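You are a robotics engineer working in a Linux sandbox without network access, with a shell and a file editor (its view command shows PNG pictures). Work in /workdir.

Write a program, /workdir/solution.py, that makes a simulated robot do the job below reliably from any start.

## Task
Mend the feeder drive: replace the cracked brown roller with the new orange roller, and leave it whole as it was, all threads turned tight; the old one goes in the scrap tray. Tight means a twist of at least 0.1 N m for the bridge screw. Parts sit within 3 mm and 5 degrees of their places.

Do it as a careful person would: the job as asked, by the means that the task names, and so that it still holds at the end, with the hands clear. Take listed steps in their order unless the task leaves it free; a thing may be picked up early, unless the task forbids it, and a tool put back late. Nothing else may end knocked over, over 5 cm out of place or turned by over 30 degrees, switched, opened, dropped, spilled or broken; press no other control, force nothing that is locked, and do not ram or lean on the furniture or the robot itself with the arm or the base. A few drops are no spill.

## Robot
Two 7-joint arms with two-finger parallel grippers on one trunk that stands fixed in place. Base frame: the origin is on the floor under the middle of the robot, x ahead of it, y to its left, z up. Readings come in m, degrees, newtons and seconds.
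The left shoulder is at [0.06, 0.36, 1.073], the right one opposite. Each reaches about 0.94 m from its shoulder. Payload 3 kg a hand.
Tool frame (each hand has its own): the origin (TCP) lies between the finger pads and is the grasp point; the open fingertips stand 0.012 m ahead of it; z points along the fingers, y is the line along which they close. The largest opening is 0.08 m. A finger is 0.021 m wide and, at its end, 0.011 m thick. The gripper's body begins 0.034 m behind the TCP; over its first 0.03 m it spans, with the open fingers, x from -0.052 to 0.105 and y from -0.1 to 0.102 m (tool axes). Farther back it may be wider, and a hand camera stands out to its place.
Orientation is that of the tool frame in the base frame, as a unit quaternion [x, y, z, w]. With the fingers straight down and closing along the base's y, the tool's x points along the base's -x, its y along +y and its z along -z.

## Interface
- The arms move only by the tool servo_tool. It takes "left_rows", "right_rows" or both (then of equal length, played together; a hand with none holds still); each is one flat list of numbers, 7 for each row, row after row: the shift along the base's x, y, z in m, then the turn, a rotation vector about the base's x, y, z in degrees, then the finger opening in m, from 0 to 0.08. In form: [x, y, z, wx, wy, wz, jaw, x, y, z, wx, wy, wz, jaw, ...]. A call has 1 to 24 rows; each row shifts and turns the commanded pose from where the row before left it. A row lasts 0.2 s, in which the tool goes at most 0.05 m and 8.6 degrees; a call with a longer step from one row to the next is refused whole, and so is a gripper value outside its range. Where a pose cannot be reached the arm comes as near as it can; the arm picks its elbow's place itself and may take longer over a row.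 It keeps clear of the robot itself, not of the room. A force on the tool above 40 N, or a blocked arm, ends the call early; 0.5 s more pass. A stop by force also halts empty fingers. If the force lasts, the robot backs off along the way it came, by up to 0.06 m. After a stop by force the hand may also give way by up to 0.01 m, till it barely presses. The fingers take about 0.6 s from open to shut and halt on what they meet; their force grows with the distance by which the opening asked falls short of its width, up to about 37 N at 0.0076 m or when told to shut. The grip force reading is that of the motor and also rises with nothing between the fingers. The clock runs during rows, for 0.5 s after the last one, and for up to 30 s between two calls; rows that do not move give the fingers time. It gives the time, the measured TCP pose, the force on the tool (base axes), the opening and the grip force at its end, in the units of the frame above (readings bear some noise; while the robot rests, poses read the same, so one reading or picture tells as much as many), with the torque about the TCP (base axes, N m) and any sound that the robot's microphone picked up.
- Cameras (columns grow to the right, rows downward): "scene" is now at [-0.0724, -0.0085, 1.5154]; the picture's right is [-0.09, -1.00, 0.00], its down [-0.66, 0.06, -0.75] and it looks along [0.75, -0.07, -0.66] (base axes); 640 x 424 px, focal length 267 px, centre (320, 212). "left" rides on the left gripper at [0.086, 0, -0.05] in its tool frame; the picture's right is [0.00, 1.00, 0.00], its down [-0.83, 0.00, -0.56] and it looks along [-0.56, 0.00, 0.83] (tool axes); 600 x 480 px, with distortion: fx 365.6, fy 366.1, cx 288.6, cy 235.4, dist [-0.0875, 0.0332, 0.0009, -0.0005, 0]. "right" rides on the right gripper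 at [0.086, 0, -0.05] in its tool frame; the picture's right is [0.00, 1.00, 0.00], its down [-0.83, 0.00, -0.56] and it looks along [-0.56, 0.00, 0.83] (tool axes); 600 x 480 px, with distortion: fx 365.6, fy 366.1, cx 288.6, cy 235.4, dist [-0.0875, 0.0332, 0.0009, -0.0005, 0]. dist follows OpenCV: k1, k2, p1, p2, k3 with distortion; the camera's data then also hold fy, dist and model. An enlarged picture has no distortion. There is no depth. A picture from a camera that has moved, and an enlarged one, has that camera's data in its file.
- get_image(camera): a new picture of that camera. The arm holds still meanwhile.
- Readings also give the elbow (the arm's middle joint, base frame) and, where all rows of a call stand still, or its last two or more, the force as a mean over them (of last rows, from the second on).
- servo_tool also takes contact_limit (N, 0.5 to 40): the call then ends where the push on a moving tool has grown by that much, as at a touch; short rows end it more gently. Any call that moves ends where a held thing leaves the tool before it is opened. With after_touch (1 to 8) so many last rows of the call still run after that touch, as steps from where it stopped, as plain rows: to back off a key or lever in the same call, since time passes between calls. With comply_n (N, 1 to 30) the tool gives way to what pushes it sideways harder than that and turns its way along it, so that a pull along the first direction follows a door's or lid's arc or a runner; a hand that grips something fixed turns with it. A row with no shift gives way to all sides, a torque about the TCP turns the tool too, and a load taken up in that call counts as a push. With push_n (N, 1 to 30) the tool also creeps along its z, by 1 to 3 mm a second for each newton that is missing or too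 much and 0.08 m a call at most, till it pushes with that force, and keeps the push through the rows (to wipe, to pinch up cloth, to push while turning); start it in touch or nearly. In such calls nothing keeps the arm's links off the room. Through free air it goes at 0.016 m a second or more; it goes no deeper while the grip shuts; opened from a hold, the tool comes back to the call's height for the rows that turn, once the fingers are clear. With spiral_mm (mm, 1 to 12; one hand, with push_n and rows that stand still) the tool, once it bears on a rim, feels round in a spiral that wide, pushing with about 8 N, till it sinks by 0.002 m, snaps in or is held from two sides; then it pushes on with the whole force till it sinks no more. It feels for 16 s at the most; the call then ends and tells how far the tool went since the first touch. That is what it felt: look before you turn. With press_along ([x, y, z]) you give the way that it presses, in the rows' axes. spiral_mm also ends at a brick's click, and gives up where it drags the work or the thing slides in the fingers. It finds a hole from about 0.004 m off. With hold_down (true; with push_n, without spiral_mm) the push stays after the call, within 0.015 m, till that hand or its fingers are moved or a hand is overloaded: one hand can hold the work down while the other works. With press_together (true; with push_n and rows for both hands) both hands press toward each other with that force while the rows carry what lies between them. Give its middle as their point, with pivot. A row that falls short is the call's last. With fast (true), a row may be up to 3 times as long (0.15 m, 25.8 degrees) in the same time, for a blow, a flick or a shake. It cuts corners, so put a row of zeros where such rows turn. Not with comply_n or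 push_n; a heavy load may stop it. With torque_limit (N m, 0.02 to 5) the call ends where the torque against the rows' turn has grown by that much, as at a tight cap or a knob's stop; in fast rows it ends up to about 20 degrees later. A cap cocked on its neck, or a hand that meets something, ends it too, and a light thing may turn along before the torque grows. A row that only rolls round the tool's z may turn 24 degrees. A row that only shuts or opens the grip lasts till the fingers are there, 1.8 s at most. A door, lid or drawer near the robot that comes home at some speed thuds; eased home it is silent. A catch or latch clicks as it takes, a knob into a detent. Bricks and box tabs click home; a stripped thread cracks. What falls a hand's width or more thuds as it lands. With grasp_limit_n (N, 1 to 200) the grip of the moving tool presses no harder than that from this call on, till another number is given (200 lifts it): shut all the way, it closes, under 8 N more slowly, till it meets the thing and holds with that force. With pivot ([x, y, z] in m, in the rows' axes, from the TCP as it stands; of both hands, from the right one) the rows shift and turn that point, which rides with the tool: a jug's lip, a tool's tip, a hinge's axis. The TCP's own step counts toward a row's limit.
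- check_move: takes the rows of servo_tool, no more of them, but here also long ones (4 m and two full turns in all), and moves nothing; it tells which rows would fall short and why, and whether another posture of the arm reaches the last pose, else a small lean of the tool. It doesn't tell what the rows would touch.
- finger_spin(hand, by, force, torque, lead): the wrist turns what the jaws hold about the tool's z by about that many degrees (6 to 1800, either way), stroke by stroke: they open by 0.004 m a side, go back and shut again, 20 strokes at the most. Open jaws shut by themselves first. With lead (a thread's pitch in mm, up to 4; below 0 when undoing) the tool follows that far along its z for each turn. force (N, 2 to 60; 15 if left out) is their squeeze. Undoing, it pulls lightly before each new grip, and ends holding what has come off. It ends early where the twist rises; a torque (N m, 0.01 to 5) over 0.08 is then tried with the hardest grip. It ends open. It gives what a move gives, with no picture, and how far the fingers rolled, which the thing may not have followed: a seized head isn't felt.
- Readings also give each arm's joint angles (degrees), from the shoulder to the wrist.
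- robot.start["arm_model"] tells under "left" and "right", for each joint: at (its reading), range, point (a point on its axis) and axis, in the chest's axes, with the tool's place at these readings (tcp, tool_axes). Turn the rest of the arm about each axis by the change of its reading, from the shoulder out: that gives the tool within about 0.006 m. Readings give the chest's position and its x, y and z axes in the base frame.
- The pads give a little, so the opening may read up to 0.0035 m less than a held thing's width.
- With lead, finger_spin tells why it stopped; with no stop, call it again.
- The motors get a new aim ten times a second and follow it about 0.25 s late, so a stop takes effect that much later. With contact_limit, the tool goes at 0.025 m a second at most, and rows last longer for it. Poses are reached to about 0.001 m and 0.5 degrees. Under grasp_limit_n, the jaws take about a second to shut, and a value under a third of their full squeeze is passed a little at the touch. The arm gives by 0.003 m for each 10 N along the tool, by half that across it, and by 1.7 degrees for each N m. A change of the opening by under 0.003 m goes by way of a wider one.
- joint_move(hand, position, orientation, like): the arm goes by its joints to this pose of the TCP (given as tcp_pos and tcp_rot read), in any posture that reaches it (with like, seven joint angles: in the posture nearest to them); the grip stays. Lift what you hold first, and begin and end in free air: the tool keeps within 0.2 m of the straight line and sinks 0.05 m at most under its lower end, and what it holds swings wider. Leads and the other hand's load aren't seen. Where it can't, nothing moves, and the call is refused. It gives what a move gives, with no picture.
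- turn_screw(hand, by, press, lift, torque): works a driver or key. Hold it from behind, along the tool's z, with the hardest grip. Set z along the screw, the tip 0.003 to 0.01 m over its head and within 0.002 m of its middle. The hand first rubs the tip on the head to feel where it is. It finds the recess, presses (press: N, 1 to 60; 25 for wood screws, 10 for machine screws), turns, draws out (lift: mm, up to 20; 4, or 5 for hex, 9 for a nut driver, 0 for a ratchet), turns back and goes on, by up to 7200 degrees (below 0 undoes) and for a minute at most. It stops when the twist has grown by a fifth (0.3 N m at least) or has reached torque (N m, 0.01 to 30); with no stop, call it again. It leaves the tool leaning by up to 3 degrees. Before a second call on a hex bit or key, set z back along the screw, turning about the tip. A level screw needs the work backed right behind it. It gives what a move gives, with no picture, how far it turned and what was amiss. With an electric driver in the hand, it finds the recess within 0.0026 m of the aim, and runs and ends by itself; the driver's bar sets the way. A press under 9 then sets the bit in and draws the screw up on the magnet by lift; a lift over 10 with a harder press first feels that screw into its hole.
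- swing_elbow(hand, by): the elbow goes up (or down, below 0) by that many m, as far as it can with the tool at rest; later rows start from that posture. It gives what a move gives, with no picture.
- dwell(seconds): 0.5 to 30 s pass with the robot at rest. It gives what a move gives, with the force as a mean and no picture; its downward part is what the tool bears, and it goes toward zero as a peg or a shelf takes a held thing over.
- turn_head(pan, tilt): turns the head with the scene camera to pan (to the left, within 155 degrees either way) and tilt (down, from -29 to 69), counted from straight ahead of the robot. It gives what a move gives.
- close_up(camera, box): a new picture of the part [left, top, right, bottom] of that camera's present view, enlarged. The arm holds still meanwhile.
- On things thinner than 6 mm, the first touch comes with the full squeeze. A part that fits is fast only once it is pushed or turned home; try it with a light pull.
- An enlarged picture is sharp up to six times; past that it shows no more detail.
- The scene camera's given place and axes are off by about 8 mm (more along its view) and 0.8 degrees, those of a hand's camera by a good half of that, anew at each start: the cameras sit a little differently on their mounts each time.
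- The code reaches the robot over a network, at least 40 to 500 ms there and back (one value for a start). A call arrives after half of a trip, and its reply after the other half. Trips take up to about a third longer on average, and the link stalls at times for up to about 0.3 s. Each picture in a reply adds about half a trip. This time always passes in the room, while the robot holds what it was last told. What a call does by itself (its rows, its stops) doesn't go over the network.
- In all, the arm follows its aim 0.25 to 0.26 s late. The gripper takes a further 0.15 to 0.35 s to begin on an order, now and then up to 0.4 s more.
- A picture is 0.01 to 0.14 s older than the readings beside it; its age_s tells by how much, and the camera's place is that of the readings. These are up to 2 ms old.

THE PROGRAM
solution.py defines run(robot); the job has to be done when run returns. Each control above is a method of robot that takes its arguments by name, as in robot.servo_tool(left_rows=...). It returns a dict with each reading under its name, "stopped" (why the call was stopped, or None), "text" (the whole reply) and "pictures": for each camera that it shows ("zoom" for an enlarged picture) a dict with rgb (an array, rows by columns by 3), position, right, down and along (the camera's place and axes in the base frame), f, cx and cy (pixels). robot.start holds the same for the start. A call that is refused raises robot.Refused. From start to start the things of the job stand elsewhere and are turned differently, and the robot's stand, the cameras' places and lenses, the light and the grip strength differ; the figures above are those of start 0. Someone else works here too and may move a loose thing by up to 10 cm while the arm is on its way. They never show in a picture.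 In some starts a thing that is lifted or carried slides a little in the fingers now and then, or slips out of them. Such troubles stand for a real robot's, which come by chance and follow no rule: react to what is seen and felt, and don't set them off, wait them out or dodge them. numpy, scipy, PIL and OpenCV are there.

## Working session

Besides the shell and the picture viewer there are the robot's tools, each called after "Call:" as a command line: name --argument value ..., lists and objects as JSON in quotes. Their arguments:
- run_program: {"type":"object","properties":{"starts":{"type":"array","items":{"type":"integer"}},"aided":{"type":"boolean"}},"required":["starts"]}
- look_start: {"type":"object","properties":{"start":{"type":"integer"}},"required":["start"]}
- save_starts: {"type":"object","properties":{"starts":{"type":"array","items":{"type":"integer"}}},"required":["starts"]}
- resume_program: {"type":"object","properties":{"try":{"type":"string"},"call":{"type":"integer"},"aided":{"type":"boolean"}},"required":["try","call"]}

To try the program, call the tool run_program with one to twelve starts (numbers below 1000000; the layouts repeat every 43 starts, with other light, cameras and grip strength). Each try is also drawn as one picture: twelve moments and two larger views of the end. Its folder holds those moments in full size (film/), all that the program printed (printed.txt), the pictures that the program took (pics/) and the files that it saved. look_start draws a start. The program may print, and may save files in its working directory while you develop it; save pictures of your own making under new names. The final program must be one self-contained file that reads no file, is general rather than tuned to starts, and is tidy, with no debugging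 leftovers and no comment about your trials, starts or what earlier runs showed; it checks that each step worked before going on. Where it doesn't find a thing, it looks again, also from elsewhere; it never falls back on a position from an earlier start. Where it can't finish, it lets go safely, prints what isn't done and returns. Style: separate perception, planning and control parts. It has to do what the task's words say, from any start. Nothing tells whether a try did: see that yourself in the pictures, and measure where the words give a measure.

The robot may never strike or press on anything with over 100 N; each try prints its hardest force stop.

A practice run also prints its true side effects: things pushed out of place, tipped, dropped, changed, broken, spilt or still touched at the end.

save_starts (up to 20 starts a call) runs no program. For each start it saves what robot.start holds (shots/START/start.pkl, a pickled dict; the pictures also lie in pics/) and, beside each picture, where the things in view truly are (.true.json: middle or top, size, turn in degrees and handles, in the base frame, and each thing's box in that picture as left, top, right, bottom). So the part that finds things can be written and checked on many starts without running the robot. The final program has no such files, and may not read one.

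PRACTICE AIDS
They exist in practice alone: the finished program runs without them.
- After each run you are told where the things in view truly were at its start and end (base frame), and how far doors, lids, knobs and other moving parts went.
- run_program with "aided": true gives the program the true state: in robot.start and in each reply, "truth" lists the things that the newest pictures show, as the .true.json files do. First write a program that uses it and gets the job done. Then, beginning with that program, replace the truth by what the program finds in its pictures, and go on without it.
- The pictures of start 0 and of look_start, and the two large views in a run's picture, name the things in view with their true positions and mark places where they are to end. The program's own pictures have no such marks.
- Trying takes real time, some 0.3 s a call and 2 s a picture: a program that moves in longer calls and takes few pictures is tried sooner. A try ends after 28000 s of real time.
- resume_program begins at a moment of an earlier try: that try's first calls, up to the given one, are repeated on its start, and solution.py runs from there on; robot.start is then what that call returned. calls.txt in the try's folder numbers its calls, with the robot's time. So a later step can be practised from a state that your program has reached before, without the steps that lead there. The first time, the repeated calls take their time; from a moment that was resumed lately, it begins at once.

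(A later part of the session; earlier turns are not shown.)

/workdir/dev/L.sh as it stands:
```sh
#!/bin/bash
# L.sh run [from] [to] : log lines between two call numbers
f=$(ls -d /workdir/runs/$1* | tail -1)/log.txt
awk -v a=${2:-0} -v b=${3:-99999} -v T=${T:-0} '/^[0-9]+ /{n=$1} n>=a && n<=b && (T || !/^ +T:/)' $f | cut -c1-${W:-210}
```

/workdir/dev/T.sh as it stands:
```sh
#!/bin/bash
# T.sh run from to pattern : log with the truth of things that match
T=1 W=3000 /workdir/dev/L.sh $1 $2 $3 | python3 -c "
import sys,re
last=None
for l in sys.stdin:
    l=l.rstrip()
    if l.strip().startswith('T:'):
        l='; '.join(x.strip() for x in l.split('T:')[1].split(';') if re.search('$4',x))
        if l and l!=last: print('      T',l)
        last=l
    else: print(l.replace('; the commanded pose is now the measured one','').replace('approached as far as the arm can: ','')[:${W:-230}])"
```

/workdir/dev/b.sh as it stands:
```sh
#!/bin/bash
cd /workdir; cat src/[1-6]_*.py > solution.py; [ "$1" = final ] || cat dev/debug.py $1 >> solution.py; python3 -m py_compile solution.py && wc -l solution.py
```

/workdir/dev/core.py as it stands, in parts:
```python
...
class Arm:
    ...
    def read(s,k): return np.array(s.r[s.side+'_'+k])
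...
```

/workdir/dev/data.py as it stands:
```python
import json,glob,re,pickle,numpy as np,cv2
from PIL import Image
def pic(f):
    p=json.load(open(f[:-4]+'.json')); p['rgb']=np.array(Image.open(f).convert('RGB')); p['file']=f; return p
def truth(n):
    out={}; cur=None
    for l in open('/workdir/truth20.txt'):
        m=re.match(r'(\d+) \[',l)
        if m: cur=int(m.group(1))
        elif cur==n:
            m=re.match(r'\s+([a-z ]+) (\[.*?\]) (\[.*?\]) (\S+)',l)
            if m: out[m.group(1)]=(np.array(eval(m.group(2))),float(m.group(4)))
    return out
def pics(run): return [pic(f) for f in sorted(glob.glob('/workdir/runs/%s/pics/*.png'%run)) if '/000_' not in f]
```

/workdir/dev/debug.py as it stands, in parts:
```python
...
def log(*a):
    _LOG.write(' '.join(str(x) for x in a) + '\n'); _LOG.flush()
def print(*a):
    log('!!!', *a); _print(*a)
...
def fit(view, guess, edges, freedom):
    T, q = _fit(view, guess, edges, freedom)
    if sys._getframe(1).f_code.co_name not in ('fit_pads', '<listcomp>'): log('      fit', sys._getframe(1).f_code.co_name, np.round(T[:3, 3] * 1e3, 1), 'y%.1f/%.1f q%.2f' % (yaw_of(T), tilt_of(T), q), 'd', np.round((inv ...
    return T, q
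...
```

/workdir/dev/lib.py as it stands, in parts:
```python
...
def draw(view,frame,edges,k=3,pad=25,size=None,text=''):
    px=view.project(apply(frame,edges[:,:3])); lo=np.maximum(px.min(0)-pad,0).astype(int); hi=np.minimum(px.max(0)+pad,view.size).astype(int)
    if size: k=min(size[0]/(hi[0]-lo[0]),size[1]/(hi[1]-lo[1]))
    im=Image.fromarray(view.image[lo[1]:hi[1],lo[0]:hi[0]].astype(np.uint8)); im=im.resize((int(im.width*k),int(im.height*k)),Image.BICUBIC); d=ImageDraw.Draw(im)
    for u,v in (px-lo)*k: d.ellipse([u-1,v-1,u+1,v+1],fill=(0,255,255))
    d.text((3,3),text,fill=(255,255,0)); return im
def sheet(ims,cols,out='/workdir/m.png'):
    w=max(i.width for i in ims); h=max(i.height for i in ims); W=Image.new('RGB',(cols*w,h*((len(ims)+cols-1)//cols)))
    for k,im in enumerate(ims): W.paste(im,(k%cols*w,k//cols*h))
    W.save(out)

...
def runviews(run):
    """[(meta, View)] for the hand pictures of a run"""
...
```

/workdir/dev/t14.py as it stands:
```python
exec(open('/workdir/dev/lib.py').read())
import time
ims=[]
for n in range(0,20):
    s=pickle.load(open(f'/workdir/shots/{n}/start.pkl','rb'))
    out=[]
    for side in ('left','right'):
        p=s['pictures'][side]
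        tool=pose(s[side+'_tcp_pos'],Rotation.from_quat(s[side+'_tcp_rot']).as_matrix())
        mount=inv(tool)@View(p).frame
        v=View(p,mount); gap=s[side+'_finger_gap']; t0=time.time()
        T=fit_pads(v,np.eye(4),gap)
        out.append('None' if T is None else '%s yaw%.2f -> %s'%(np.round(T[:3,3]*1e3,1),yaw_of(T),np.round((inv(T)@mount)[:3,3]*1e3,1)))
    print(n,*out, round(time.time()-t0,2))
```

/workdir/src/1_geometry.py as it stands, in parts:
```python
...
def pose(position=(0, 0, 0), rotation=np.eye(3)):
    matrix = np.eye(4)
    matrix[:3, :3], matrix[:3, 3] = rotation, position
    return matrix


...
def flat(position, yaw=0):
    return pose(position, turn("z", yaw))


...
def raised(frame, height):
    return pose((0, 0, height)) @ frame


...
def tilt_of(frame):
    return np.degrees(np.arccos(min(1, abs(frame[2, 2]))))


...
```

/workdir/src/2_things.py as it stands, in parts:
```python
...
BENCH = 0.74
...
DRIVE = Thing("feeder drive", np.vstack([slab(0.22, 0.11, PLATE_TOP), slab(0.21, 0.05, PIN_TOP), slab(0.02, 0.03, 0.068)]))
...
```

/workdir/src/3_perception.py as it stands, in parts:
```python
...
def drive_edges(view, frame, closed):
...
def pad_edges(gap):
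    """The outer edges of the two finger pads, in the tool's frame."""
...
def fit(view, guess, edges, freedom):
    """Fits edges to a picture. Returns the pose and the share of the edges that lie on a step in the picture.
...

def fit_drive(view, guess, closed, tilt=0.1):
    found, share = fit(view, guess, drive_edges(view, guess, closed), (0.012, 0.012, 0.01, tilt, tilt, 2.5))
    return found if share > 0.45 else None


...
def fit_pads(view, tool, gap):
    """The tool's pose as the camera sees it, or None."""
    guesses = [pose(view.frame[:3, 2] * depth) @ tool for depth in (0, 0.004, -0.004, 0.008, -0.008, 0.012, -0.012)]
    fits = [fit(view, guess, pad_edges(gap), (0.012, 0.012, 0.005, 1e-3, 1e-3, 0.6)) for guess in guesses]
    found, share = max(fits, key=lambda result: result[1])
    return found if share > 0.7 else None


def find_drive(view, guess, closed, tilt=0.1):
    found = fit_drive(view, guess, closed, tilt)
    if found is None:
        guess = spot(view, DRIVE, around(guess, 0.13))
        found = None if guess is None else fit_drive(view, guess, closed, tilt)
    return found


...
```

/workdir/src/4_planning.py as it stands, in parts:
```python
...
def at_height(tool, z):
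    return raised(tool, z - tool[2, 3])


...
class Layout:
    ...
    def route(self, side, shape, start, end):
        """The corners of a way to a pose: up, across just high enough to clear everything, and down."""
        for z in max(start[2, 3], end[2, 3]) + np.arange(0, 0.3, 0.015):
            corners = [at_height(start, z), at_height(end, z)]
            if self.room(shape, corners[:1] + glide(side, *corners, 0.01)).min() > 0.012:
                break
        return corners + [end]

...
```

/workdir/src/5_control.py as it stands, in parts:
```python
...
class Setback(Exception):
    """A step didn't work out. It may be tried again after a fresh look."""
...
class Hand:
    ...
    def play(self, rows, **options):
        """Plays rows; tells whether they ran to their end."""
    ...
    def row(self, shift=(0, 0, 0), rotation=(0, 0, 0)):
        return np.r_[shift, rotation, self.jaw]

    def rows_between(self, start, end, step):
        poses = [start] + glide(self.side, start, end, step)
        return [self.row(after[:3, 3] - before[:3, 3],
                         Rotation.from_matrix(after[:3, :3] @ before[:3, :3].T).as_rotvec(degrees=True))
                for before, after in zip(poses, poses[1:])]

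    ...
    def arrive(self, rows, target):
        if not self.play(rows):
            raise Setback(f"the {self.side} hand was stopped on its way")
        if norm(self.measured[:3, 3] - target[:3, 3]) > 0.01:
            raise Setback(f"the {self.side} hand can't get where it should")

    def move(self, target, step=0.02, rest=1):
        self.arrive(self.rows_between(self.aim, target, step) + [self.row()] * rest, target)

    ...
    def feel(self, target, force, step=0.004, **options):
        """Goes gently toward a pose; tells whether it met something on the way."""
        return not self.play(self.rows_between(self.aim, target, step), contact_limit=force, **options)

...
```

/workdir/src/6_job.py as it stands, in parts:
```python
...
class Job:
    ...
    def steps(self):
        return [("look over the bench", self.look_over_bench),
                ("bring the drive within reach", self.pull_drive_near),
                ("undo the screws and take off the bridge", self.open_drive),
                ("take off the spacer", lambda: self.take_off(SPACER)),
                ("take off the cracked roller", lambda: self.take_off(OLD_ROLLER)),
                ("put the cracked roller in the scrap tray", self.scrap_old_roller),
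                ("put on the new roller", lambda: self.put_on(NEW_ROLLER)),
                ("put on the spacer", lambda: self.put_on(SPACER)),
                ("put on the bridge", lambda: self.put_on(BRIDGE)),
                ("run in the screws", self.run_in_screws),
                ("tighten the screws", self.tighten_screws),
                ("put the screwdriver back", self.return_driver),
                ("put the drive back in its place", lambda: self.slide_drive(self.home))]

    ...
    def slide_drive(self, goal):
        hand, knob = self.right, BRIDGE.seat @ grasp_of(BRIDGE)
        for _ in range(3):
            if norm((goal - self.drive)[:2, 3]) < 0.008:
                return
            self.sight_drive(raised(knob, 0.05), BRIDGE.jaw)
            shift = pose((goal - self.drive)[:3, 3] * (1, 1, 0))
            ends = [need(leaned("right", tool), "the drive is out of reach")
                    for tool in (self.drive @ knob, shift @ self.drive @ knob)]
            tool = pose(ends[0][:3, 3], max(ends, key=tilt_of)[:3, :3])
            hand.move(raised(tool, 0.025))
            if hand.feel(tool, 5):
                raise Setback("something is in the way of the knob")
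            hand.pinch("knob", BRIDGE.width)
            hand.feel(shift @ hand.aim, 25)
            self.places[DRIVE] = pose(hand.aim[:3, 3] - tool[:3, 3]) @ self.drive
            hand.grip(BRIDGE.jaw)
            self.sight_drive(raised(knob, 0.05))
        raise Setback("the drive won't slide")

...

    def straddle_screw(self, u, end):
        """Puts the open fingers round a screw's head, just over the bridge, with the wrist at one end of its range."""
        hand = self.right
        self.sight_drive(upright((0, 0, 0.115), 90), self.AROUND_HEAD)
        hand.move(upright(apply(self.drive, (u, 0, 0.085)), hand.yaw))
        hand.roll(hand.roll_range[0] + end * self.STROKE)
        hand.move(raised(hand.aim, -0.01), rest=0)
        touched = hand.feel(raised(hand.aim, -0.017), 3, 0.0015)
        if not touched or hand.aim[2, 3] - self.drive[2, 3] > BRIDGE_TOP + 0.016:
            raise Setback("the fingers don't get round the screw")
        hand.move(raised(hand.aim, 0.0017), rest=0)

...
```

```bash
cd /workdir; n=$(grep "=====.*home" runs/037_start0/log.txt | cut -d' ' -f2); W=170 dev/T.sh 037_start0 $((n-9)) $((n+26)) 'basef|screwdc'; grep -n "40 N" -B4 runs/037_start0/log.txt | grep -v T: | cut -c1-200
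```

```text
104 r tighten_screws.tighten t206 [ 695.2 -128.5  972.5] y21/1.2 F [-1.0, -1.4, 11.1] Mz 0.0 g 0.0287
      T basef [750, -169, 767] -36.0/0; screwdc [697, -131, 895] -105.0/87
105 r tighten_screws.tighten.feel t207 [ 693.3 -129.3  981.3] y22/1.3 F [0.3, -0.3, -1.0] Mz 0.01 g 0.0288
===== 105 back
106 r return_driver.measure_tip.travel t210 [ 674.  -276.3  928. ] y0/0.3 F [-0.1, 0.0, -0.6] Mz 0.02 g 0.0288
107 close_up right return_driver.measure_tip
      T basef [750, -169, 767] -36.0/0; screwdc [675, -280, 851] -120.0/86
108 r return_driver.measure_tip.feel t213 [ 673.5 -275.8  919.2] y0/0.3 F [-0.2, 0.3, 0.5] Mz 0.02 g 0.0288 stopped in row 7 (right hand): touch
109 r return_driver.measure_tip.move t214 [ 674.2 -275.9  938.9] y0/0.3 F [-0.7, -0.9, -0.9] Mz 0.0 g 0.0288
110 r return_driver.travel t217 [ 828.2 -350.3 1008.3] y15/0.7 F [0.0, -0.4, -0.9] Mz 0.0 g 0.0288
111 r return_driver.feel t223 [ 827.9 -350.5  922.1] y15/0.6 F [0.4, 0.8, 0.9] Mz 0.03 g 0.0288 stopped in row 23 (right hand): touch
112 r return_driver.grip t224 [ 827.9 -350.5  922.1] y15/0.6 F [-0.1, -1.3, 0.3] Mz 0.02 g 0.06
113 r return_driver.move t225 [ 828.5 -349.7  983.6] y15/0.6 F [0.1, 0.8, -0.5] Mz 0.0 g 0.06
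===== 113 home
114 r slide_drive.sight_drive.travel t229 [ 753.7 -167.4  860.5] y54/0.2 F [0.1, 0.3, 0.3] Mz -0.01 g 0.0301
115 get_image right slide_drive.sight_drive
      T basef [750, -169, 767] -36.0/0; screwdc [832, -353, 846] -110.0/85
      fit fit_drive [ 747.7 -169.9  739.8] y-36.0/0.1 q0.93 d [-2.4 -1.9 -0.7]
116 r slide_drive.move t231 [ 749.2 -169.3  834.9] y54/3.0 F [0.4, -0.1, -0.4] Mz -0.02 g 0.0301
117 r slide_drive.feel t233 [ 746.3 -170.5  810.1] y54/2.9 F [-0.1, -0.3, 0.2] Mz 0.01 g 0.0301
118 r slide_drive.grip t235 [ 746.5 -170.8  810.3] y54/2.9 F [0.6, -1.0, -0.1] Mz 0.01 g 0.0154
119 r slide_drive.feel t236 [ 754.  -169.8  810.8] y54/2.8 F [5.6, 1.7, 0.4] Mz 0.0 g 0.0154 stopped in row 4 (right hand): touch
120 r slide_drive.grip t238 [ 754.  -169.8  810.8] y55/2.7 F [0.6, 0.3, -0.6] Mz -0.01 g 0.0301
121 r slide_drive.sight_drive.travel t240 [ 752.6 -170.9  860.8] y54/0.0 F [-0.1, 0.9, 0.1] Mz 0.01 g 0.0301
122 get_image right slide_drive.sight_drive
      T basef [756, -167, 767] -35.0/0; screwdc [832, -353, 846] -110.0/85
      fit fit_drive [ 756.  -165.5  739.8] y-35.5/0.0 q0.93 d [-0.9  4.6 -1.2]
123 r slide_drive.sight_drive.travel t243 [ 757.2 -166.6  857.7] y54/0.0 F [-0.5, 0.9, 0.0] Mz -0.01 g 0.0301
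124 get_image right slide_drive.sight_drive
      fit fit_drive [ 756.4 -166.4  739.7] y-35.5/0.1 q0.93 d [ 0.8 -0.5 -0.2]
125 r slide_drive.move t244 [ 756.5 -166.8  834.6] y54/2.9 F [0.5, -0.5, 0.7] Mz -0.01 g 0.0301
126 r slide_drive.feel t246 [ 756.  -167.4  808.6] y54/2.9 F [-0.6, 1.0, -0.9] Mz 0.01 g 0.0301
127 r slide_drive.grip t248 [ 756.3 -167.5  808.6] y54/2.9 F [0.9, -1.0, -0.5] Mz 0.01 g 0.015
128 r slide_drive.feel t250 [ 778.6 -164.   809. ] y55/2.6 F [-0.8, -1.4, 0.3] Mz -0.11 g 0.0149 stopped in row 9 (right hand): the force on the tool passed its limit at 
129 r slide_drive.grip t252 [ 778.6 -164.   809. ] y55/2.6 F [0.7, -0.9, 0.0] Mz 0.02 g 0.0302
130 r slide_drive.sight_drive.travel t254 [ 780.4 -165.8  858. ] y55/0.3 F [1.4, 0.4, -0.2] Mz -0.02 g 0.0302
131 get_image right slide_drive.sight_drive
      T basef [778, -166, 767] -35.0/0; screwdc [832, -353, 846] -110.0/85
      fit fit_drive [ 777.7 -164.1  739.9] y-34.9/0.0 q0.93 d [-0.6 -0.6  0.7]
132 r slide_drive.sight_drive.travel t256 [ 778.3 -164.2  860.3] y55/0.3 F [0.4, 0.1, -0.5] Mz 0.01 g 0.0302
133 get_image right slide_drive.sight_drive
      fit fit_drive [ 778.7 -164.4  740.1] y-35.1/0.0 q0.93 d [0.9 0.3 0.2]
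134 r slide_drive.move t258 [ 776.3 -165.6  832.9] y55/3.1 F [0.2, 0.7, 0.3] Mz -0.01 g 0.0302
135 r slide_drive.feel t260 [ 778.8 -165.3  809.9] y55/3.1 F [0.5, -0.8, 0.3] Mz -0.01 g 0.0302
136 r slide_drive.grip t262 [ 778.8 -165.6  809.7] y55/3.1 F [0.7, -0.3, -0.2] Mz -0.01 g 0.0153
137 r slide_drive.feel t263 [ 784.8 -164.   809.2] y55/3.1 F [5.1, 1.4, -0.6] Mz 0.07 g 0.0153 stopped in row 4 (right hand): touch
138 r slide_drive.grip t265 [ 784.8 -164.   809.2] y55/3.0 F [0.2, 0.4, -0.1] Mz -0.01 g 0.0303
139 r slide_drive.sight_drive.travel t267 [ 782.2 -164.2  859. ] y55/0.2 F [-0.3, -0.9, -0.5] Mz -0.03 g 0.0303
214-      fit fit_drive [ 756.4 -166.4  739.7] y-35.5/0.1 q0.93 d [ 0.8 -0.5 -0.2]
215-125 r slide_drive.move t244 [ 756.5 -166.8  834.6] y54/2.9 F [0.5, -0.5, 0.7] Mz -0.01 g 0.0301 
216-126 r slide_drive.feel t246 [ 756.  -167.4  808.6] y54/2.9 F [-0.6, 1.0, -0.9] Mz 0.01 g 0.0301 
217-127 r slide_drive.grip t248 [ 756.3 -167.5  808.6] y54/2.9 F [0.9, -1.0, -0.5] Mz 0.01 g 0.015 
218:128 r slide_drive.feel t250 [ 778.6 -164.   809. ] y55/2.6 F [-0.8, -1.4, 0.3] Mz -0.11 g 0.0149 stopped in row 9 (right hand): the force on the tool passed its limit at 40 N (the readings are fro
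```

```bash
cd /workdir; for r in 037_start0 037_start17; do grep "lost sight" -B9 runs/$r/log.txt | grep -v T: | cut -c1-200; done; grep -h "slide_drive.feel" runs/037_start{2,17}/log.txt | grep -v "g 0.0[23]" | cut -c1-170
```

```text
      search orange [ 681. -407.  740.] y0 q0.77
      search yellow [ 828. -350.  740.] y0 q1.27
183 r slide_drive.sight_drive.travel t351 [ 811.7 -166.4  955.3] y58/0.4 F [0.0, -0.3, 0.2] Mz -0.02 g 0.0303 
184 r slide_drive.sight_drive.travel t353 [ 809.7 -167.8  856.9] y58/0.4 F [0.0, 0.2, -0.3] Mz -0.01 g 0.0303 
185 get_image right slide_drive.sight_drive
      fit fit_drive [ 811.5 -167.   740.8] y-33.2/0.1 q0.28 d [1.3 0.8 0.8]
      search light [ 815. -165.  740.] y-32 q1.21
      fit fit_drive [ 811.2 -168.   741.7] y-32.8/0.1 q0.23 d [-1.7 -4.5  1.7]
!!! Trying to home: lost sight of the drive
      search orange [ 648. -269.  740.] y0 q0.79
      search yellow [ 777. -305.  740.] y0 q1.27
104 r slide_drive.sight_drive.travel t223 [ 791.8 -137.   958.5] y38/0.4 F [0.3, 0.4, 0.9] Mz -0.01 g 0.0304 
105 r slide_drive.sight_drive.travel t225 [ 791.2 -137.5  858.3] y38/0.4 F [-0.7, -0.6, 0.7] Mz 0.01 g 0.0304 
106 get_image right slide_drive.sight_drive
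      fit fit_drive [ 789.6 -138.   740.2] y-52.9/0.1 q0.27 d [-0.6 -2.5  0.2]
      search light [ 794. -138.  740.] y-52 q1.22
      fit fit_drive [ 789.6 -138.   740.2] y-52.9/0.1 q0.26 d [-2.7 -3.4  0.2]
!!! Trying to home: lost sight of the drive
23 r pull_drive_near.slide_drive.feel t54 [679.2  27.5 809.6] y7/0.4 F [7.0, 1.6, 0.1] Mz -0.23 g 0.0152 
76 r slide_drive.feel t158 [685.8  30.1 810.8] y6/0.3 F [3.9, 1.3, -0.5] Mz -0.02 g 0.015 stopped in row 5 (right hand): touch
85 r slide_drive.feel t170 [688.9  31.9 809.8] y6/0.3 F [6.2, 2.1, -0.2] Mz -0.01 g 0.0152 stopped in row 3 (right hand): touch
94 r slide_drive.feel t184 [713.   37.9 810.2] y6/0.2 F [-6.0, -1.1, 0.3] Mz -0.06 g 0.0151 
22 r pull_drive_near.slide_drive.feel t57 [ 747.3 -103.8  808.9] y36/0.1 F [4.8, -6.3, -0.2] Mz -0.06 g 0.0155 
75 r slide_drive.feel t166 [ 753.2 -105.8  809.5] y36/0.3 F [5.3, 0.7, -0.5] Mz 0.02 g 0.0153 stopped in row 4 (right hand): touch
84 r slide_drive.feel t180 [ 764.4 -112.8  809.5] y36/0.2 F [6.8, -0.9, -0.9] Mz 0.01 g 0.0156 stopped in row 6 (right hand): touch
93 r slide_drive.feel t196 [ 792.5 -138.5  809.3] y36/0.6 F [7.8, 0.6, 0.1] Mz -0.03 g 0.0151 stopped in row 13 (right hand): touch
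120 r slide_drive.feel t258 [ 802.3 -141.9  810.9] y36/0.3 F [7.9, 0.9, -0.8] Mz -0.14 g 0.0153 stopped in row 4 (right hand): touch
```

```bash
cd /workdir; cat > dev/t16.py <<'EOF'
exec(open('/workdir/dev/lib.py').read())
ims=[]
for run,ns in (('037_start0',(185,133)),('037_start17',(106,))):
  for m,v in runviews(run):
    if m['n'] in ns:
        g=m['places']['feeder drive']; E=drive_edges(v,g,True); T,q=fit(v,g,E,(0.012, 0.012, 0.01, .1, .1, 2.5)); ims.append(draw(v,T,E,size=(640,480),pad=300,text='%s %.2f'%(v.file[-13:],q)))
        print(m['aim'][:3,3],m['measured'][:3,3],tilt_of(m['aim']), data.pic(v.file).get('age_s'))
sheet(ims,3)
EOF
python3 dev/t16.py
```

```text
[ 0.778  -0.1642  0.86  ] [ 0.7783 -0.1642  0.8603] 0.25620680408925567 0.04
[ 0.8099 -0.1674  0.8583] [ 0.8097 -0.1678  0.8569] 0.3624234864958323 0.033
[ 0.7916 -0.1372  0.859 ] [ 0.7912 -0.1375  0.8583] 0.41305223687592363 0.024
```

View /workdir/m.png

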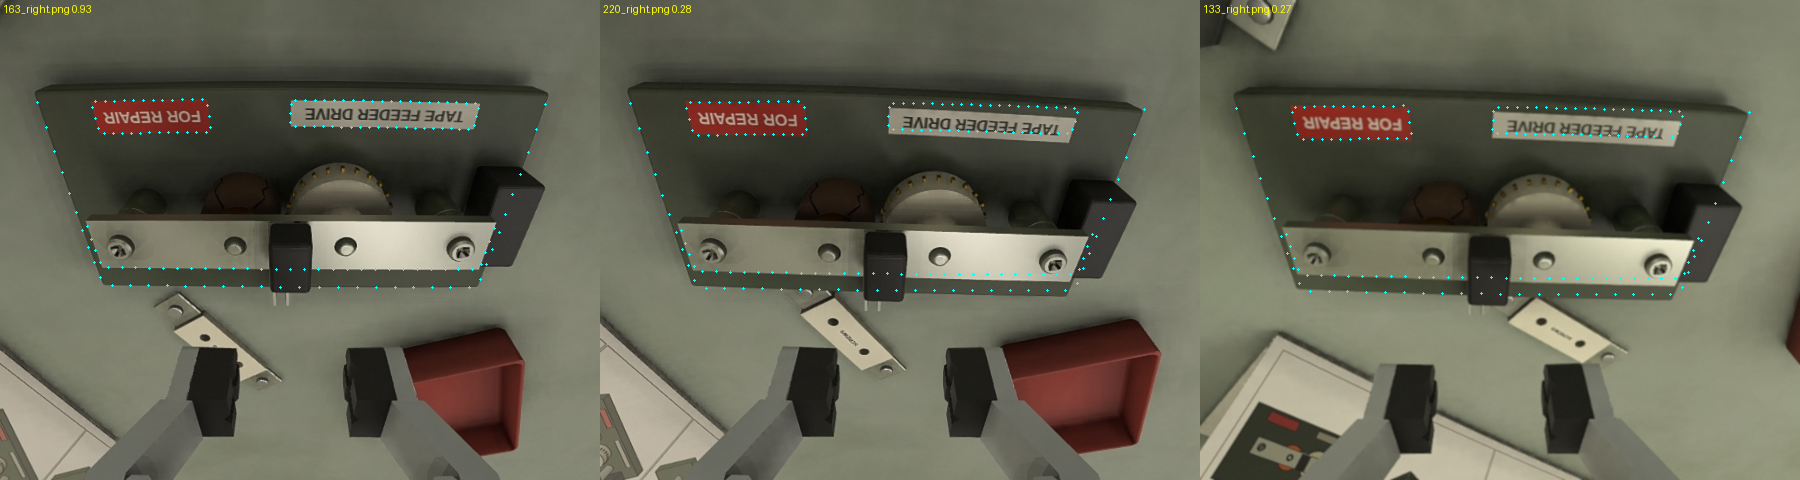

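```bash
cd /workdir; python3 - <<'EOF'
p='src/3_perception.py'; s=open(p).read()
s=s.replace('''def fit_drive(view, guess, closed, tilt=0.1):
    found, share = fit(view, guess, drive_edges(view, guess, closed), (0.012, 0.012, 0.01, tilt, tilt, 2.5))
    return found if share > 0.45 else None
''','''def best_fit(view, guesses, edges, freedom, least):
    """The best fit from several guesses, or None if too small a share of its edges is met."""
    best = None
    for guess in guesses:
        found, share = fit(view, guess, edges, freedom)
        if share > least:
            best, least = found, share
        if share > 0.75:
            break
    return best


def fit_drive(view, guess, closed, tilt=0.1):
    guesses = [guess @ flat((0, 0, 0), yaw) for yaw in (0, 1.5, -1.5, 3, -3)]
    return best_fit(view, guesses, drive_edges(view, guess, closed), (0.012, 0.012, 0.01, tilt, tilt, 2.5), 0.45)
''')
a=s.index('    fits = [fit(view, guess, pad_edges'); b=s.index('def find_drive')
s=s[:a]+'''    return best_fit(view, guesses, pad_edges(gap), (0.012, 0.012, 0.005, 1e-3, 1e-3, 0.6), 0.7)


'''+s[b:]
open(p,'w').write(s)
p='src/4_planning.py'; s=open(p).read()
s=s.replace('''        for z in max(start[2, 3], end[2, 3]) + np.arange(0, 0.3, 0.015):
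            corners = [at_height(start, z), at_height(end, z)]
''','''        for z in min(max(start[2, 3], end[2, 3]), BENCH + 0.2) + np.arange(0, 0.3, 0.015):
            corners = [at_height(tool, max(z, tool[2, 3])) for tool in (start, end)]
''')
open(p,'w').write(s)
p='src/6_job.py'; s=open(p).read()
s=s.replace('''            hand.feel(shift @ hand.aim, 25)
            self.places[DRIVE] = pose(hand.aim[:3, 3] - tool[:3, 3]) @ self.drive
''','''            hand.move(raised(hand.aim, 0.003), rest=0)
            hand.feel(shift @ hand.aim, 20)
            hand.move(raised(hand.aim, -0.003), rest=0)
            self.places[DRIVE] = pose(hand.aim[:3, 3] - tool[:3, 3]) @ self.drive
''')
open(p,'w').write(s)
p='src/5_control.py'; s=open(p).read()
s=s.replace('''            raise Setback(f"the {self.side} hand was stopped on its way")
        if norm(''','''            raise Setback(f"the {self.side} hand was stopped on its way")
        if 0.002 < norm(self.aim[:3, 3] - target[:3, 3]) < 0.03:
            self.play(self.rows_between(self.aim, target, 0.01) + [self.row()])
        if norm(''')
open(p,'w').write(s)
p='dev/debug.py'; s=open(p).read()
s=s.replace("not in ('fit_pads', '<listcomp>'): log('      fit', sys._getframe(1).f_code.co_name,","not in ('fit_pads', '<listcomp>') and sys._getframe(2).f_code.co_name != 'fit_pads': log('      fit', sys._getframe(2 if sys._getframe(1).f_code.co_name == 'best_fit' else 1).f_code.co_name,")
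open(p,'w').write(s)
EOF
python3 dev/t14.py | grep -c None; dev/b.sh
```

```text
0
1346 solution.py
```

Call:
run_program --starts '[0,1,2,3,4,6,7,9]' --aided true

```text
start 0: the program ran to its end; ended at 751 s after 377 calls; force stops 1, the hardest at 40 N; side effects: none; picture: runs/038_start0/film.png
truly, at the start (base frame, m): feeder drive base middle [0.826, -0.167, 0.767], turned -36.0 degrees; tape sprocket middle [0.808, -0.154, 0.772], turned -36.0 degrees; new orange roller middle [0.697, -0.413, 0.749], turned -144.0 degrees; brass spacer middle [0.844, -0.18, 0.781], turned -36.0 degrees; steel bridge middle [0.826, -0.167, 0.797], turned -36.0 degrees; bridge screw middle [0.769, -0.126, 0.789], turned -36.0 degrees; bridge screw middle [0.883, -0.208, 0.789], turned -36.0 degrees; cracked brown roller middle [0.844, -0.18, 0.768], turned -36.0 degrees; scrap top [0.78, 0.055, 0.744], turned 74.0 degrees; cross screwdriver middle [0.832, -0.356, 0.846], turned -107.0 degrees; scrap tray middle [0.78, 0.055, 0.755], turned 74.0 degrees
truly, at the end (base frame, m): feeder drive base middle [0.745, -0.168, 0.767], turned -38.0 degrees; tape sprocket middle [0.728, -0.153, 0.772], turned -39.0 degrees; new orange roller middle [0.763, -0.182, 0.768], turned -72.0 degrees; brass spacer middle [0.763, -0.181, 0.781], turned -59.0 degrees; steel bridge middle [0.746, -0.168, 0.797], turned -39.0 degrees; bridge screw middle [0.691, -0.124, 0.789], turned -142.0 degrees; bridge screw middle [0.8, -0.211, 0.789], turned -57.0 degrees; cracked brown roller middle [0.782, 0.058, 0.753], turned 176.0 degrees; scrap top [0.781, 0.054, 0.744], turned 74.0 degrees; cross screwdriver middle [0.832, -0.356, 0.846], turned -107.0 degrees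; scrap tray middle [0.781, 0.054, 0.755], turned 74.0 degrees
Trying to run in the screws: a screw doesn't take its thread
Trying to run in the screws: a screw doesn't take its thread
Trying to run in the screws: the fingers missed the screw
Trying to run in the screws: the right hand was stopped on its way
Trying to run in the screws: the right hand can't get where it should
While leaving: the right hand can't get where it should
Not done: run in the screws; tighten the screws; put the screwdriver back; put the drive back in its place

start 1: the program ran to its end; ended at 558 s after 269 calls; force stops 0; side effects: none; picture: runs/038_start1/film.png
truly, at the start (base frame, m): feeder drive base middle [0.73, -0.023, 0.767], turned -139.0 degrees; tape sprocket middle [0.747, -0.008, 0.772], turned -139.0 degrees; new orange roller middle [0.701, -0.25, 0.749], turned -16.0 degrees; brass spacer middle [0.713, -0.038, 0.781], turned -139.0 degrees; steel bridge middle [0.73, -0.023, 0.797], turned -139.0 degrees; bridge screw middle [0.782, 0.023, 0.789], turned -139.0 degrees; bridge screw middle [0.677, -0.069, 0.789], turned -139.0 degrees; cracked brown roller middle [0.713, -0.038, 0.768], turned -139.0 degrees; scrap top [0.85, 0.3, 0.744], turned -90.0 degrees; cross screwdriver middle [0.832, -0.255, 0.846], turned -107.0 degrees; scrap tray middle [0.85, 0.3, 0.755], turned -90.0 degrees
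truly, at the end (base frame, m): feeder drive base middle [0.703, -0.107, 0.767], turned -139.0 degrees; tape sprocket middle [0.72, -0.092, 0.772], turned -139.0 degrees; new orange roller middle [0.687, -0.122, 0.768], turned -134.0 degrees; steel bridge middle [0.704, -0.107, 0.797], turned -139.0 degrees; bridge screw middle [0.651, -0.153, 0.789], turned -136.0 degrees; cracked brown roller middle [0.858, 0.296, 0.753], turned 176.0 degrees; scrap top [0.85, 0.3, 0.744], turned -90.0 degrees; cross screwdriver middle [0.832, -0.255, 0.846], turned -107.0 degrees
Trying to put the cracked roller in the scrap tray: the cracked roller isn't where it was
Trying to run in the screws: the right hand was stopped on its way
Trying to run in the screws: the fingers missed the screw
Trying to run in the screws: the right hand can't get where it should
Trying to run in the screws: the right hand can't get where it should
Trying to run in the screws: the right hand can't get where it should
While leaving: the right hand can't get where it should
Not done: run in the screws; tighten the screws; put the screwdriver back; put the drive back in its place

start 2: the program ran to its end; ended at 691 s after 342 calls; force stops 0; side effects: none; picture: runs/038_start2/film.png
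truly, at the start (base frame, m): feeder drive base middle [0.716, 0.037, 0.767], turned -83.0 degrees; tape sprocket middle [0.713, 0.059, 0.772], turned -83.0 degrees; new orange roller middle [0.629, -0.269, 0.749], turned 97.0 degrees; brass spacer middle [0.719, 0.014, 0.781], turned -83.0 degrees; steel bridge middle [0.716, 0.037, 0.797], turned -83.0 degrees; bridge screw middle [0.707, 0.106, 0.789], turned -83.0 degrees; bridge screw middle [0.725, -0.033, 0.789], turned -83.0 degrees; cracked brown roller middle [0.719, 0.014, 0.768], turned -83.0 degrees; scrap top [0.8, 0.25, 0.744], turned -90.0 degrees; cross screwdriver middle [0.782, -0.306, 0.846], turned -107.0 degrees; scrap tray middle [0.8, 0.25, 0.755], turned -90.0 degrees
truly, at the end (base frame, m): feeder drive base middle [0.715, 0.035, 0.767], turned -83.0 degrees; tape sprocket middle [0.713, 0.057, 0.772], turned -83.0 degrees; new orange roller middle [0.718, 0.012, 0.768], turned 139.0 degrees; steel bridge middle [0.715, 0.035, 0.797], turned -83.0 degrees; bridge screw middle [0.724, -0.035, 0.789], turned -112.0 degrees; cracked brown roller middle [0.799, 0.249, 0.753], turned -171.0 degrees; scrap top [0.8, 0.25, 0.744], turned -90.0 degrees; cross screwdriver middle [0.781, -0.305, 0.846], turned -100.0 degrees
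Trying to put on the bridge: the bridge isn't where it was
Trying to put on the bridge: the bridge isn't where it was
Trying to run in the screws: the fingers missed the screw
Trying to run in the screws: the right hand was stopped on its way
The feeder drive is mended.

start 3: the program ran to its end; ended at 764 s after 354 calls; force stops 0; side effects: none; picture: runs/038_start3/film.png
truly, at the start (base frame, m): feeder drive base middle [0.696, 0.046, 0.767], turned -40.0 degrees; tape sprocket middle [0.679, 0.06, 0.772], turned -40.0 degrees; new orange roller middle [0.733, -0.215, 0.749], turned 180.0 degrees; brass spacer middle [0.713, 0.031, 0.781], turned -40.0 degrees; steel bridge middle [0.696, 0.046, 0.797], turned -40.0 degrees; bridge screw middle [0.643, 0.091, 0.789], turned -40.0 degrees; bridge screw middle [0.749, 0.0, 0.789], turned -40.0 degrees; cracked brown roller middle [0.713, 0.031, 0.768], turned -40.0 degrees; scrap top [0.8, 0.25, 0.744], turned -90.0 degrees; cross screwdriver middle [0.782, -0.306, 0.846], turned -107.0 degrees; scrap tray middle [0.8, 0.25, 0.755], turned -90.0 degrees
truly, at the end (base frame, m): feeder drive base middle [0.693, 0.046, 0.767], turned -41.0 degrees; tape sprocket middle [0.676, 0.061, 0.772], turned -41.0 degrees; new orange roller middle [0.71, 0.031, 0.768], turned -21.0 degrees; steel bridge middle [0.694, 0.046, 0.797], turned -41.0 degrees; cracked brown roller middle [0.801, 0.251, 0.753], turned -141.0 degrees; scrap top [0.8, 0.249, 0.744], turned -90.0 degrees; cross screwdriver middle [0.779, -0.304, 0.846], turned -82.0 degrees
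Trying to run in the screws: a screw doesn't take its thread
The feeder drive is mended.

start 4: the program ran to its end; ended at 746 s after 326 calls; force stops 1, the hardest at 40 N; side effects: none; picture: runs/038_start4/film.png
truly, at the start (base frame, m): feeder drive base middle [0.665, -0.046, 0.767], turned -86.0 degrees; tape sprocket middle [0.664, -0.024, 0.772], turned -86.0 degrees; new orange roller middle [0.674, -0.397, 0.749], turned 113.0 degrees; steel bridge middle [0.665, -0.046, 0.797], turned -86.0 degrees; bridge screw middle [0.66, 0.024, 0.789], turned -86.0 degrees; bridge screw middle [0.671, -0.116, 0.789], turned -86.0 degrees; cracked brown roller middle [0.667, -0.069, 0.768], turned -86.0 degrees; scrap top [0.8, 0.15, 0.744], turned -90.0 degrees; cross screwdriver middle [0.782, -0.406, 0.846], turned -107.0 degrees; scrap tray middle [0.8, 0.15, 0.755], turned -90.0 degrees; leaflet middle [0.977, -0.227, 0.873], turned -91.0 degrees
truly, at the end (base frame, m): feeder drive base middle [0.667, -0.046, 0.767], turned -86.0 degrees; tape sprocket middle [0.665, -0.024, 0.772], turned -86.0 degrees; new orange roller middle [0.668, -0.069, 0.768], turned 167.0 degrees; brass spacer middle [0.668, -0.069, 0.781], turned -66.0 degrees; steel bridge middle [0.667, -0.046, 0.797], turned -86.0 degrees; bridge screw middle [0.671, -0.116, 0.789], turned -125.0 degrees; cracked brown roller middle [0.804, 0.15, 0.753], turned 174.0 degrees; scrap top [0.8, 0.15, 0.744], turned -90.0 degrees; cross screwdriver middle [0.783, -0.405, 0.846], turned -120.0 degrees
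Trying to run in the screws: the fingers missed the screw
The feeder drive is mended.

start 6: the program ran to its end; ended at 698 s after 313 calls; force stops 1, the hardest at 40 N; side effects: none; picture: runs/038_start6/film.png
truly, at the start (base frame, m): feeder drive base middle [0.735, -0.167, 0.767], turned -45.0 degrees; tape sprocket middle [0.719, -0.151, 0.772], turned -45.0 degrees; new orange roller middle [0.646, -0.349, 0.749], turned 78.0 degrees; brass spacer middle [0.751, -0.183, 0.781], turned -45.0 degrees; steel bridge middle [0.735, -0.167, 0.797], turned -45.0 degrees; bridge screw middle [0.685, -0.118, 0.789], turned -45.0 degrees; bridge screw middle [0.785, -0.216, 0.789], turned -45.0 degrees; cracked brown roller middle [0.751, -0.183, 0.768], turned -45.0 degrees; scrap top [0.85, 0.2, 0.744], turned -90.0 degrees; cross screwdriver middle [0.832, -0.356, 0.846], turned -107.0 degrees; scrap tray middle [0.85, 0.2, 0.755], turned -90.0 degrees
truly, at the end (base frame, m): feeder drive base middle [0.737, -0.168, 0.767], turned -45.0 degrees; tape sprocket middle [0.721, -0.152, 0.772], turned -45.0 degrees; new orange roller middle [0.753, -0.183, 0.768], turned 174.0 degrees; brass spacer middle [0.753, -0.183, 0.781], turned -23.0 degrees; steel bridge middle [0.737, -0.168, 0.797], turned -45.0 degrees; bridge screw middle [0.687, -0.118, 0.789], turned -70.0 degrees; cracked brown roller middle [0.856, 0.199, 0.753], turned -93.0 degrees; scrap top [0.85, 0.199, 0.744], turned -90.0 degrees
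Trying to run in the screws: the fingers missed the screw
The feeder drive is mended.

start 7: the program ran to its end; ended at 708 s after 301 calls; force stops 0; side effects: none; picture: runs/038_start7/film.png
truly, at the start (base frame, m): feeder drive base middle [0.677, -0.026, 0.767], turned -68.0 degrees; tape sprocket middle [0.668, -0.005, 0.772], turned -68.0 degrees; new orange roller middle [0.685, -0.271, 0.749], turned -131.0 degrees; brass spacer middle [0.685, -0.047, 0.781], turned -68.0 degrees; steel bridge middle [0.677, -0.026, 0.797], turned -68.0 degrees; bridge screw middle [0.651, 0.039, 0.789], turned -68.0 degrees; bridge screw middle [0.703, -0.091, 0.789], turned -68.0 degrees; cracked brown roller middle [0.685, -0.047, 0.768], turned -68.0 degrees; scrap top [0.8, 0.25, 0.744], turned -90.0 degrees; cross screwdriver middle [0.782, -0.306, 0.846], turned -107.0 degrees; scrap tray middle [0.8, 0.25, 0.755], turned -90.0 degrees
truly, at the end (base frame, m): feeder drive base middle [0.676, -0.026, 0.767], turned -68.0 degrees; tape sprocket middle [0.668, -0.005, 0.772], turned -68.0 degrees; new orange roller middle [0.684, -0.047, 0.768], turned -45.0 degrees; brass spacer middle [0.684, -0.047, 0.781], turned -48.0 degrees; steel bridge middle [0.676, -0.026, 0.797], turned -68.0 degrees; bridge screw middle [0.702, -0.091, 0.789], turned -104.0 degrees; cracked brown roller middle [0.804, 0.249, 0.753], turned -155.0 degrees; scrap top [0.8, 0.25, 0.744], turned -90.0 degrees; cross screwdriver middle [0.783, -0.304, 0.846], turned -124.0 degrees
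Trying to undo the screws and take off the bridge: the right hand was stopped on its way
The feeder drive is mended.

start 9: the program ran to its end; ended at 554 s after 284 calls; force stops 1, the hardest at 40 N; side effects: none; picture: runs/038_start9/film.png
truly, at the start (base frame, m): feeder drive base middle [0.726, -0.065, 0.767], turned -87.0 degrees; tape sprocket middle [0.725, -0.043, 0.772], turned -87.0 degrees; new orange roller middle [0.656, -0.273, 0.749], turned 142.0 degrees; brass spacer middle [0.727, -0.088, 0.781], turned -87.0 degrees; steel bridge middle [0.726, -0.065, 0.797], turned -87.0 degrees; bridge screw middle [0.722, 0.005, 0.789], turned -87.0 degrees; bridge screw middle [0.73, -0.135, 0.789], turned -87.0 degrees; cracked brown roller middle [0.727, -0.088, 0.768], turned -87.0 degrees; scrap top [0.85, 0.2, 0.744], turned -90.0 degrees; cross screwdriver middle [0.832, -0.355, 0.846], turned -107.0 degrees; scrap tray middle [0.85, 0.2, 0.755], turned -90.0 degrees
truly, at the end (base frame, m): feeder drive base middle [0.726, -0.067, 0.767], turned -88.0 degrees; tape sprocket middle [0.725, -0.045, 0.772], turned -88.0 degrees; new orange roller middle [0.727, -0.089, 0.768], turned -166.0 degrees; brass spacer middle [0.726, -0.09, 0.781], turned -42.0 degrees; steel bridge middle [0.727, -0.068, 0.797], turned -88.0 degrees; bridge screw middle [0.723, 0.003, 0.793], turned -77.0 degrees; bridge screw middle [0.728, -0.137, 0.789], turned 172.0 degrees; cracked brown roller middle [0.856, 0.198, 0.753], turned 176.0 degrees; scrap top [0.85, 0.2, 0.744], turned -90.0 degrees; cross screwdriver middle [0.832, -0.355, 0.846], turned -107.0 degrees; leaflet middle [1.105, -0.228, 0.873], turned -75.0 degrees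; scrap tray middle [0.85, 0.2, 0.755], turned -90.0 degrees
Trying to run in the screws: a screw doesn't take its thread
Trying to run in the screws: the fingers missed the screw
Trying to run in the screws: the fingers missed the screw
Trying to run in the screws: the right hand can't get where it should
Trying to run in the screws: the right hand can't get where it should
While leaving: the right hand can't get where it should
While leaving: the right hand can't get where it should
Not done: run in the screws; tighten the screws; put the screwdriver back; put the drive back in its place
```

```bash
cd /workdir; n=$(grep "=====.*run in" runs/038_start9/log.txt | cut -d' ' -f2); W=200 dev/T.sh 038_start9 $((n+3)) $((n+50)) 'screwb' | grep -v "grip t.*g 0.01[89]" | sed 's/run_in_screws/R/; s/straddle_screw/S/; s/screwb//g'
```

```text
175 r R.S.move t344 [ 730.5 -135.5  825.9] y2/0.1 F [0.2, -0.2, -0.2] Mz 0.01 g 0.0193
176 r R.S.roll t346 [ 729.4 -136.6  826.8] y206/0.7 F [0.7, 0.1, -0.4] Mz -0.01 g 0.0193
177 r R.S.move t347 [ 730.  -136.5  814.3] y205/0.5 F [0.2, 0.2, -0.8] Mz 0.02 g 0.0193
178 r R.S.feel t349 [ 728.6 -137.7  804.7] y205/0.4 F [-0.9, 0.5, 0.7] Mz -0.05 g 0.0193 stopped in row 10 (right hand): touch
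179 r R.S.move t350 [ 727.8 -136.3  806. ] y205/0.5 F [-0.4, 0.2, -0.5] Mz -0.01 g 0.0193
180 r R.move t351 [ 728.9 -136.8  807.4] y205/0.5 F [0.1, 0.2, 0.0] Mz 0.02 g 0.0193
181 r R.grip t352 [ 728.8 -137.3  807.1] y205/0.1 F [-2.0, 1.7, -1.1] Mz 0.02 g 0.0098
182 r R t355 [ 729.  -137.3  806.6] y-85/0.2 F [-1.1, 3.2, -0.5] Mz -0.06 g 0.0098
      T  [723, 4, 793] -77.0/0;  [729, -136, 793] -98.0/0
184 r R.roll t361 [ 728.7 -136.   807.1] y206/0.1 F [-1.0, 0.0, -0.2] Mz 0.0 g 0.0185
185 r R.grip t362 [ 728.3 -137.8  808.9] y205/0.1 F [-0.8, 1.1, 1.3] Mz -0.01 g 0.009
186 r R t365 [ 729.  -137.3  807.1] y-85/0.2 F [0.8, 1.4, 3.3] Mz 0.0 g 0.009
      T  [723, 3, 793] -77.0/0;  [729, -136, 792] -23.0/0
188 r R.roll t370 [ 729.4 -135.7  806.2] y206/0.1 F [-0.7, -0.1, -0.5] Mz 0.01 g 0.019
189 r R.grip t371 [ 728.3 -135.5  806.5] y205/0.2 F [-1.5, -0.1, 0.7] Mz -0.02 g 0.0095
190 r R t374 [ 729.4 -136.2  805.8] y-85/0.2 F [-0.9, 3.3, -0.6] Mz 0.0 g 0.0095
      T  [723, 3, 793] -77.0/0;  [729, -136, 791] 48.0/0
192 r R.roll t379 [ 731.1 -135.8  807.7] y206/0.3 F [-0.1, 0.5, 0.6] Mz 0.01 g 0.0186
193 r R.grip t380 [ 730.7 -136.1  807.5] y205/0.3 F [-0.5, 1.2, 0.9] Mz -0.04 g 0.0094
194 r R t383 [ 730.1 -136.8  806.3] y-85/0.3 F [0.4, 2.7, 2.1] Mz -0.02 g 0.0094
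      T  [723, 3, 793] -77.0/0;  [730, -137, 790] 119.0/0
196 r R.roll t388 [ 728.9 -138.4  807. ] y206/0.1 F [0.2, -0.3, 0.0] Mz 0.0 g 0.0192
197 r R.grip t389 [ 728.8 -137.5  806.8] y205/0.1 F [-1.6, 0.9, -1.0] Mz -0.01 g 0.0098
198 r R t392 [ 730.6 -137.6  805.9] y-85/0.6 F [-4.1, 2.3, -0.1] Mz 0.0 g 0.0091
      T  [723, 3, 793] -77.0/0;  [730, -137, 790] -151.0/0
200 r R.roll t397 [ 728.6 -137.8  805.7] y206/0.1 F [0.2, -0.3, -0.9] Mz -0.01 g 0.0193
201 r R.grip t398 [ 728.5 -136.6  806.3] y206/0.0 F [0.4, -0.7, 0.4] Mz 0.02 g 0.0095
202 r R t402 [ 730.4 -138.7  806.6] y-85/0.4 F [1.9, -0.7, -0.8] Mz 0.0 g 0.0095
      T  [723, 3, 793] -77.0/0;  [729, -137, 789] 175.0/0
203 r R.screw_holds t404 [ 730.3 -138.6  806.6] y-85/0.3 F [2.7, -1.6, 0.5] Mz -0.02 g 0.0095
204 r R.screw_holds.move t405 [ 729.2 -138.4  806.4] y-85/0.3 F [3.1, -0.7, -0.3] Mz -0.01 g 0.0095
205 r R.screw_holds.move t406 [ 729.2 -138.3  805.9] y-85/0.3 F [0.4, 0.3, 1.2] Mz -0.01 g 0.0095
207 r R.roll t411 [ 730.1 -136.3  807.3] y206/0.3 F [-0.3, 0.8, 0.4] Mz 0.01 g 0.0192
!!! Trying to run in the screws: a screw doesn't take its thread
208 l recover.withdraw.grip t412 [ 450.9  448.3 1080.4] y-0/0.4 F [0.2, -0.5, 0.5] Mz -0.04 g 0.0537
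209 r recover.withdraw.grip t413 [ 730.3 -136.7  807.3] y205/0.5 F [0.3, -0.7, -0.7] Mz -0.02 g 0.0275
210 r recover.withdraw.move t415 [ 729.  -138.6  858.6] y205/0.5 F [0.8, -0.5, 0.3] Mz 0.01 g 0.0275
211 l survey.overviews.travel t417 [ 450.2  448.9 1078.8] y-0/0.4 F [-0.6, -0.2, -0.8] Mz 0.04 g 0.0537
212 r survey.overviews.travel t422 [ 512.6 -378.9 1048.1] y47/0.2 F [0.2, 0.4, 1.0] Mz 0.0 g 0.0275
213 r survey.overviews.travel t425 [ 446.3 -452.3 1077.9] y-1/0.1 F [-0.5, -0.3, -0.7] Mz 0.07 g 0.0275
214 close_up scene recover.survey.overviews
      search light [729. -68. 740.] y-84 q1.18
      search red [840. 196. 740.] y-90 q0.89
      search yellow [ 843. -356.  740.] y0 q1.25
215 r S.sight_drive.travel t433 [726.2 -69.2 854.4] y5/0.3 F [0.1, 0.1, 0.2] Mz 0.0 g 0.0193
216 r S.sight_drive.travel t434 [727.6 -69.8 854.7] y5/0.4 F [0.8, -0.9, -0.1] Mz 0.0 g 0.0193
217 get_image right R.S.sight_drive
      fit fit_drive [725.2 -65.7 741.3] y-85.4/0.0 q0.20 d [-2.7 -3.6  1.3]
      fit fit_drive [724.6 -64.2 740.1] y-84.4/0.1 q0.17 d [-4.3 -3.9  0.1]
      fit fit_drive [728.5 -66.4 739.7] y-87.7/0.1 q0.75 d [-1.7 -0.4 -0.3]
      fit fit_drive [730.9 -62.3 739.7] y-82.4/0.0 q0.13 d [-5.4  2.7 -0.3]
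      fit fit_drive [728.5 -66.4 739.7] y-87.7/0.1 q0.75 d [-1.6 -0.4 -0.3]
218 r R.S.move t436 [ 730.6 -134.6  825.7] y5/0.3 F [0.0, -0.5, 0.1] Mz 0.01 g 0.0193
219 r R.S.roll t439 [ 731.1 -135.4  825.6] y226/0.4 F [-0.8, 0.1, -0.3] Mz 0.02 g 0.0193
220 r R.S.move t440 [ 731.4 -137.4  816.1] y225/0.2 F [-0.4, 0.9, 0.8] Mz 0.02 g 0.0193
221 r R.S.feel t442 [ 731.8 -135.5  804.9] y225/0.2 F [0.0, -0.2, -0.2] Mz 0.0 g 0.0193 stopped in row 10 (right hand): touch
222 r R.S.move t443 [ 730.7 -136.8  804.7] y225/0.2 F [0.8, -0.6, 0.1] Mz -0.04 g 0.0193
```

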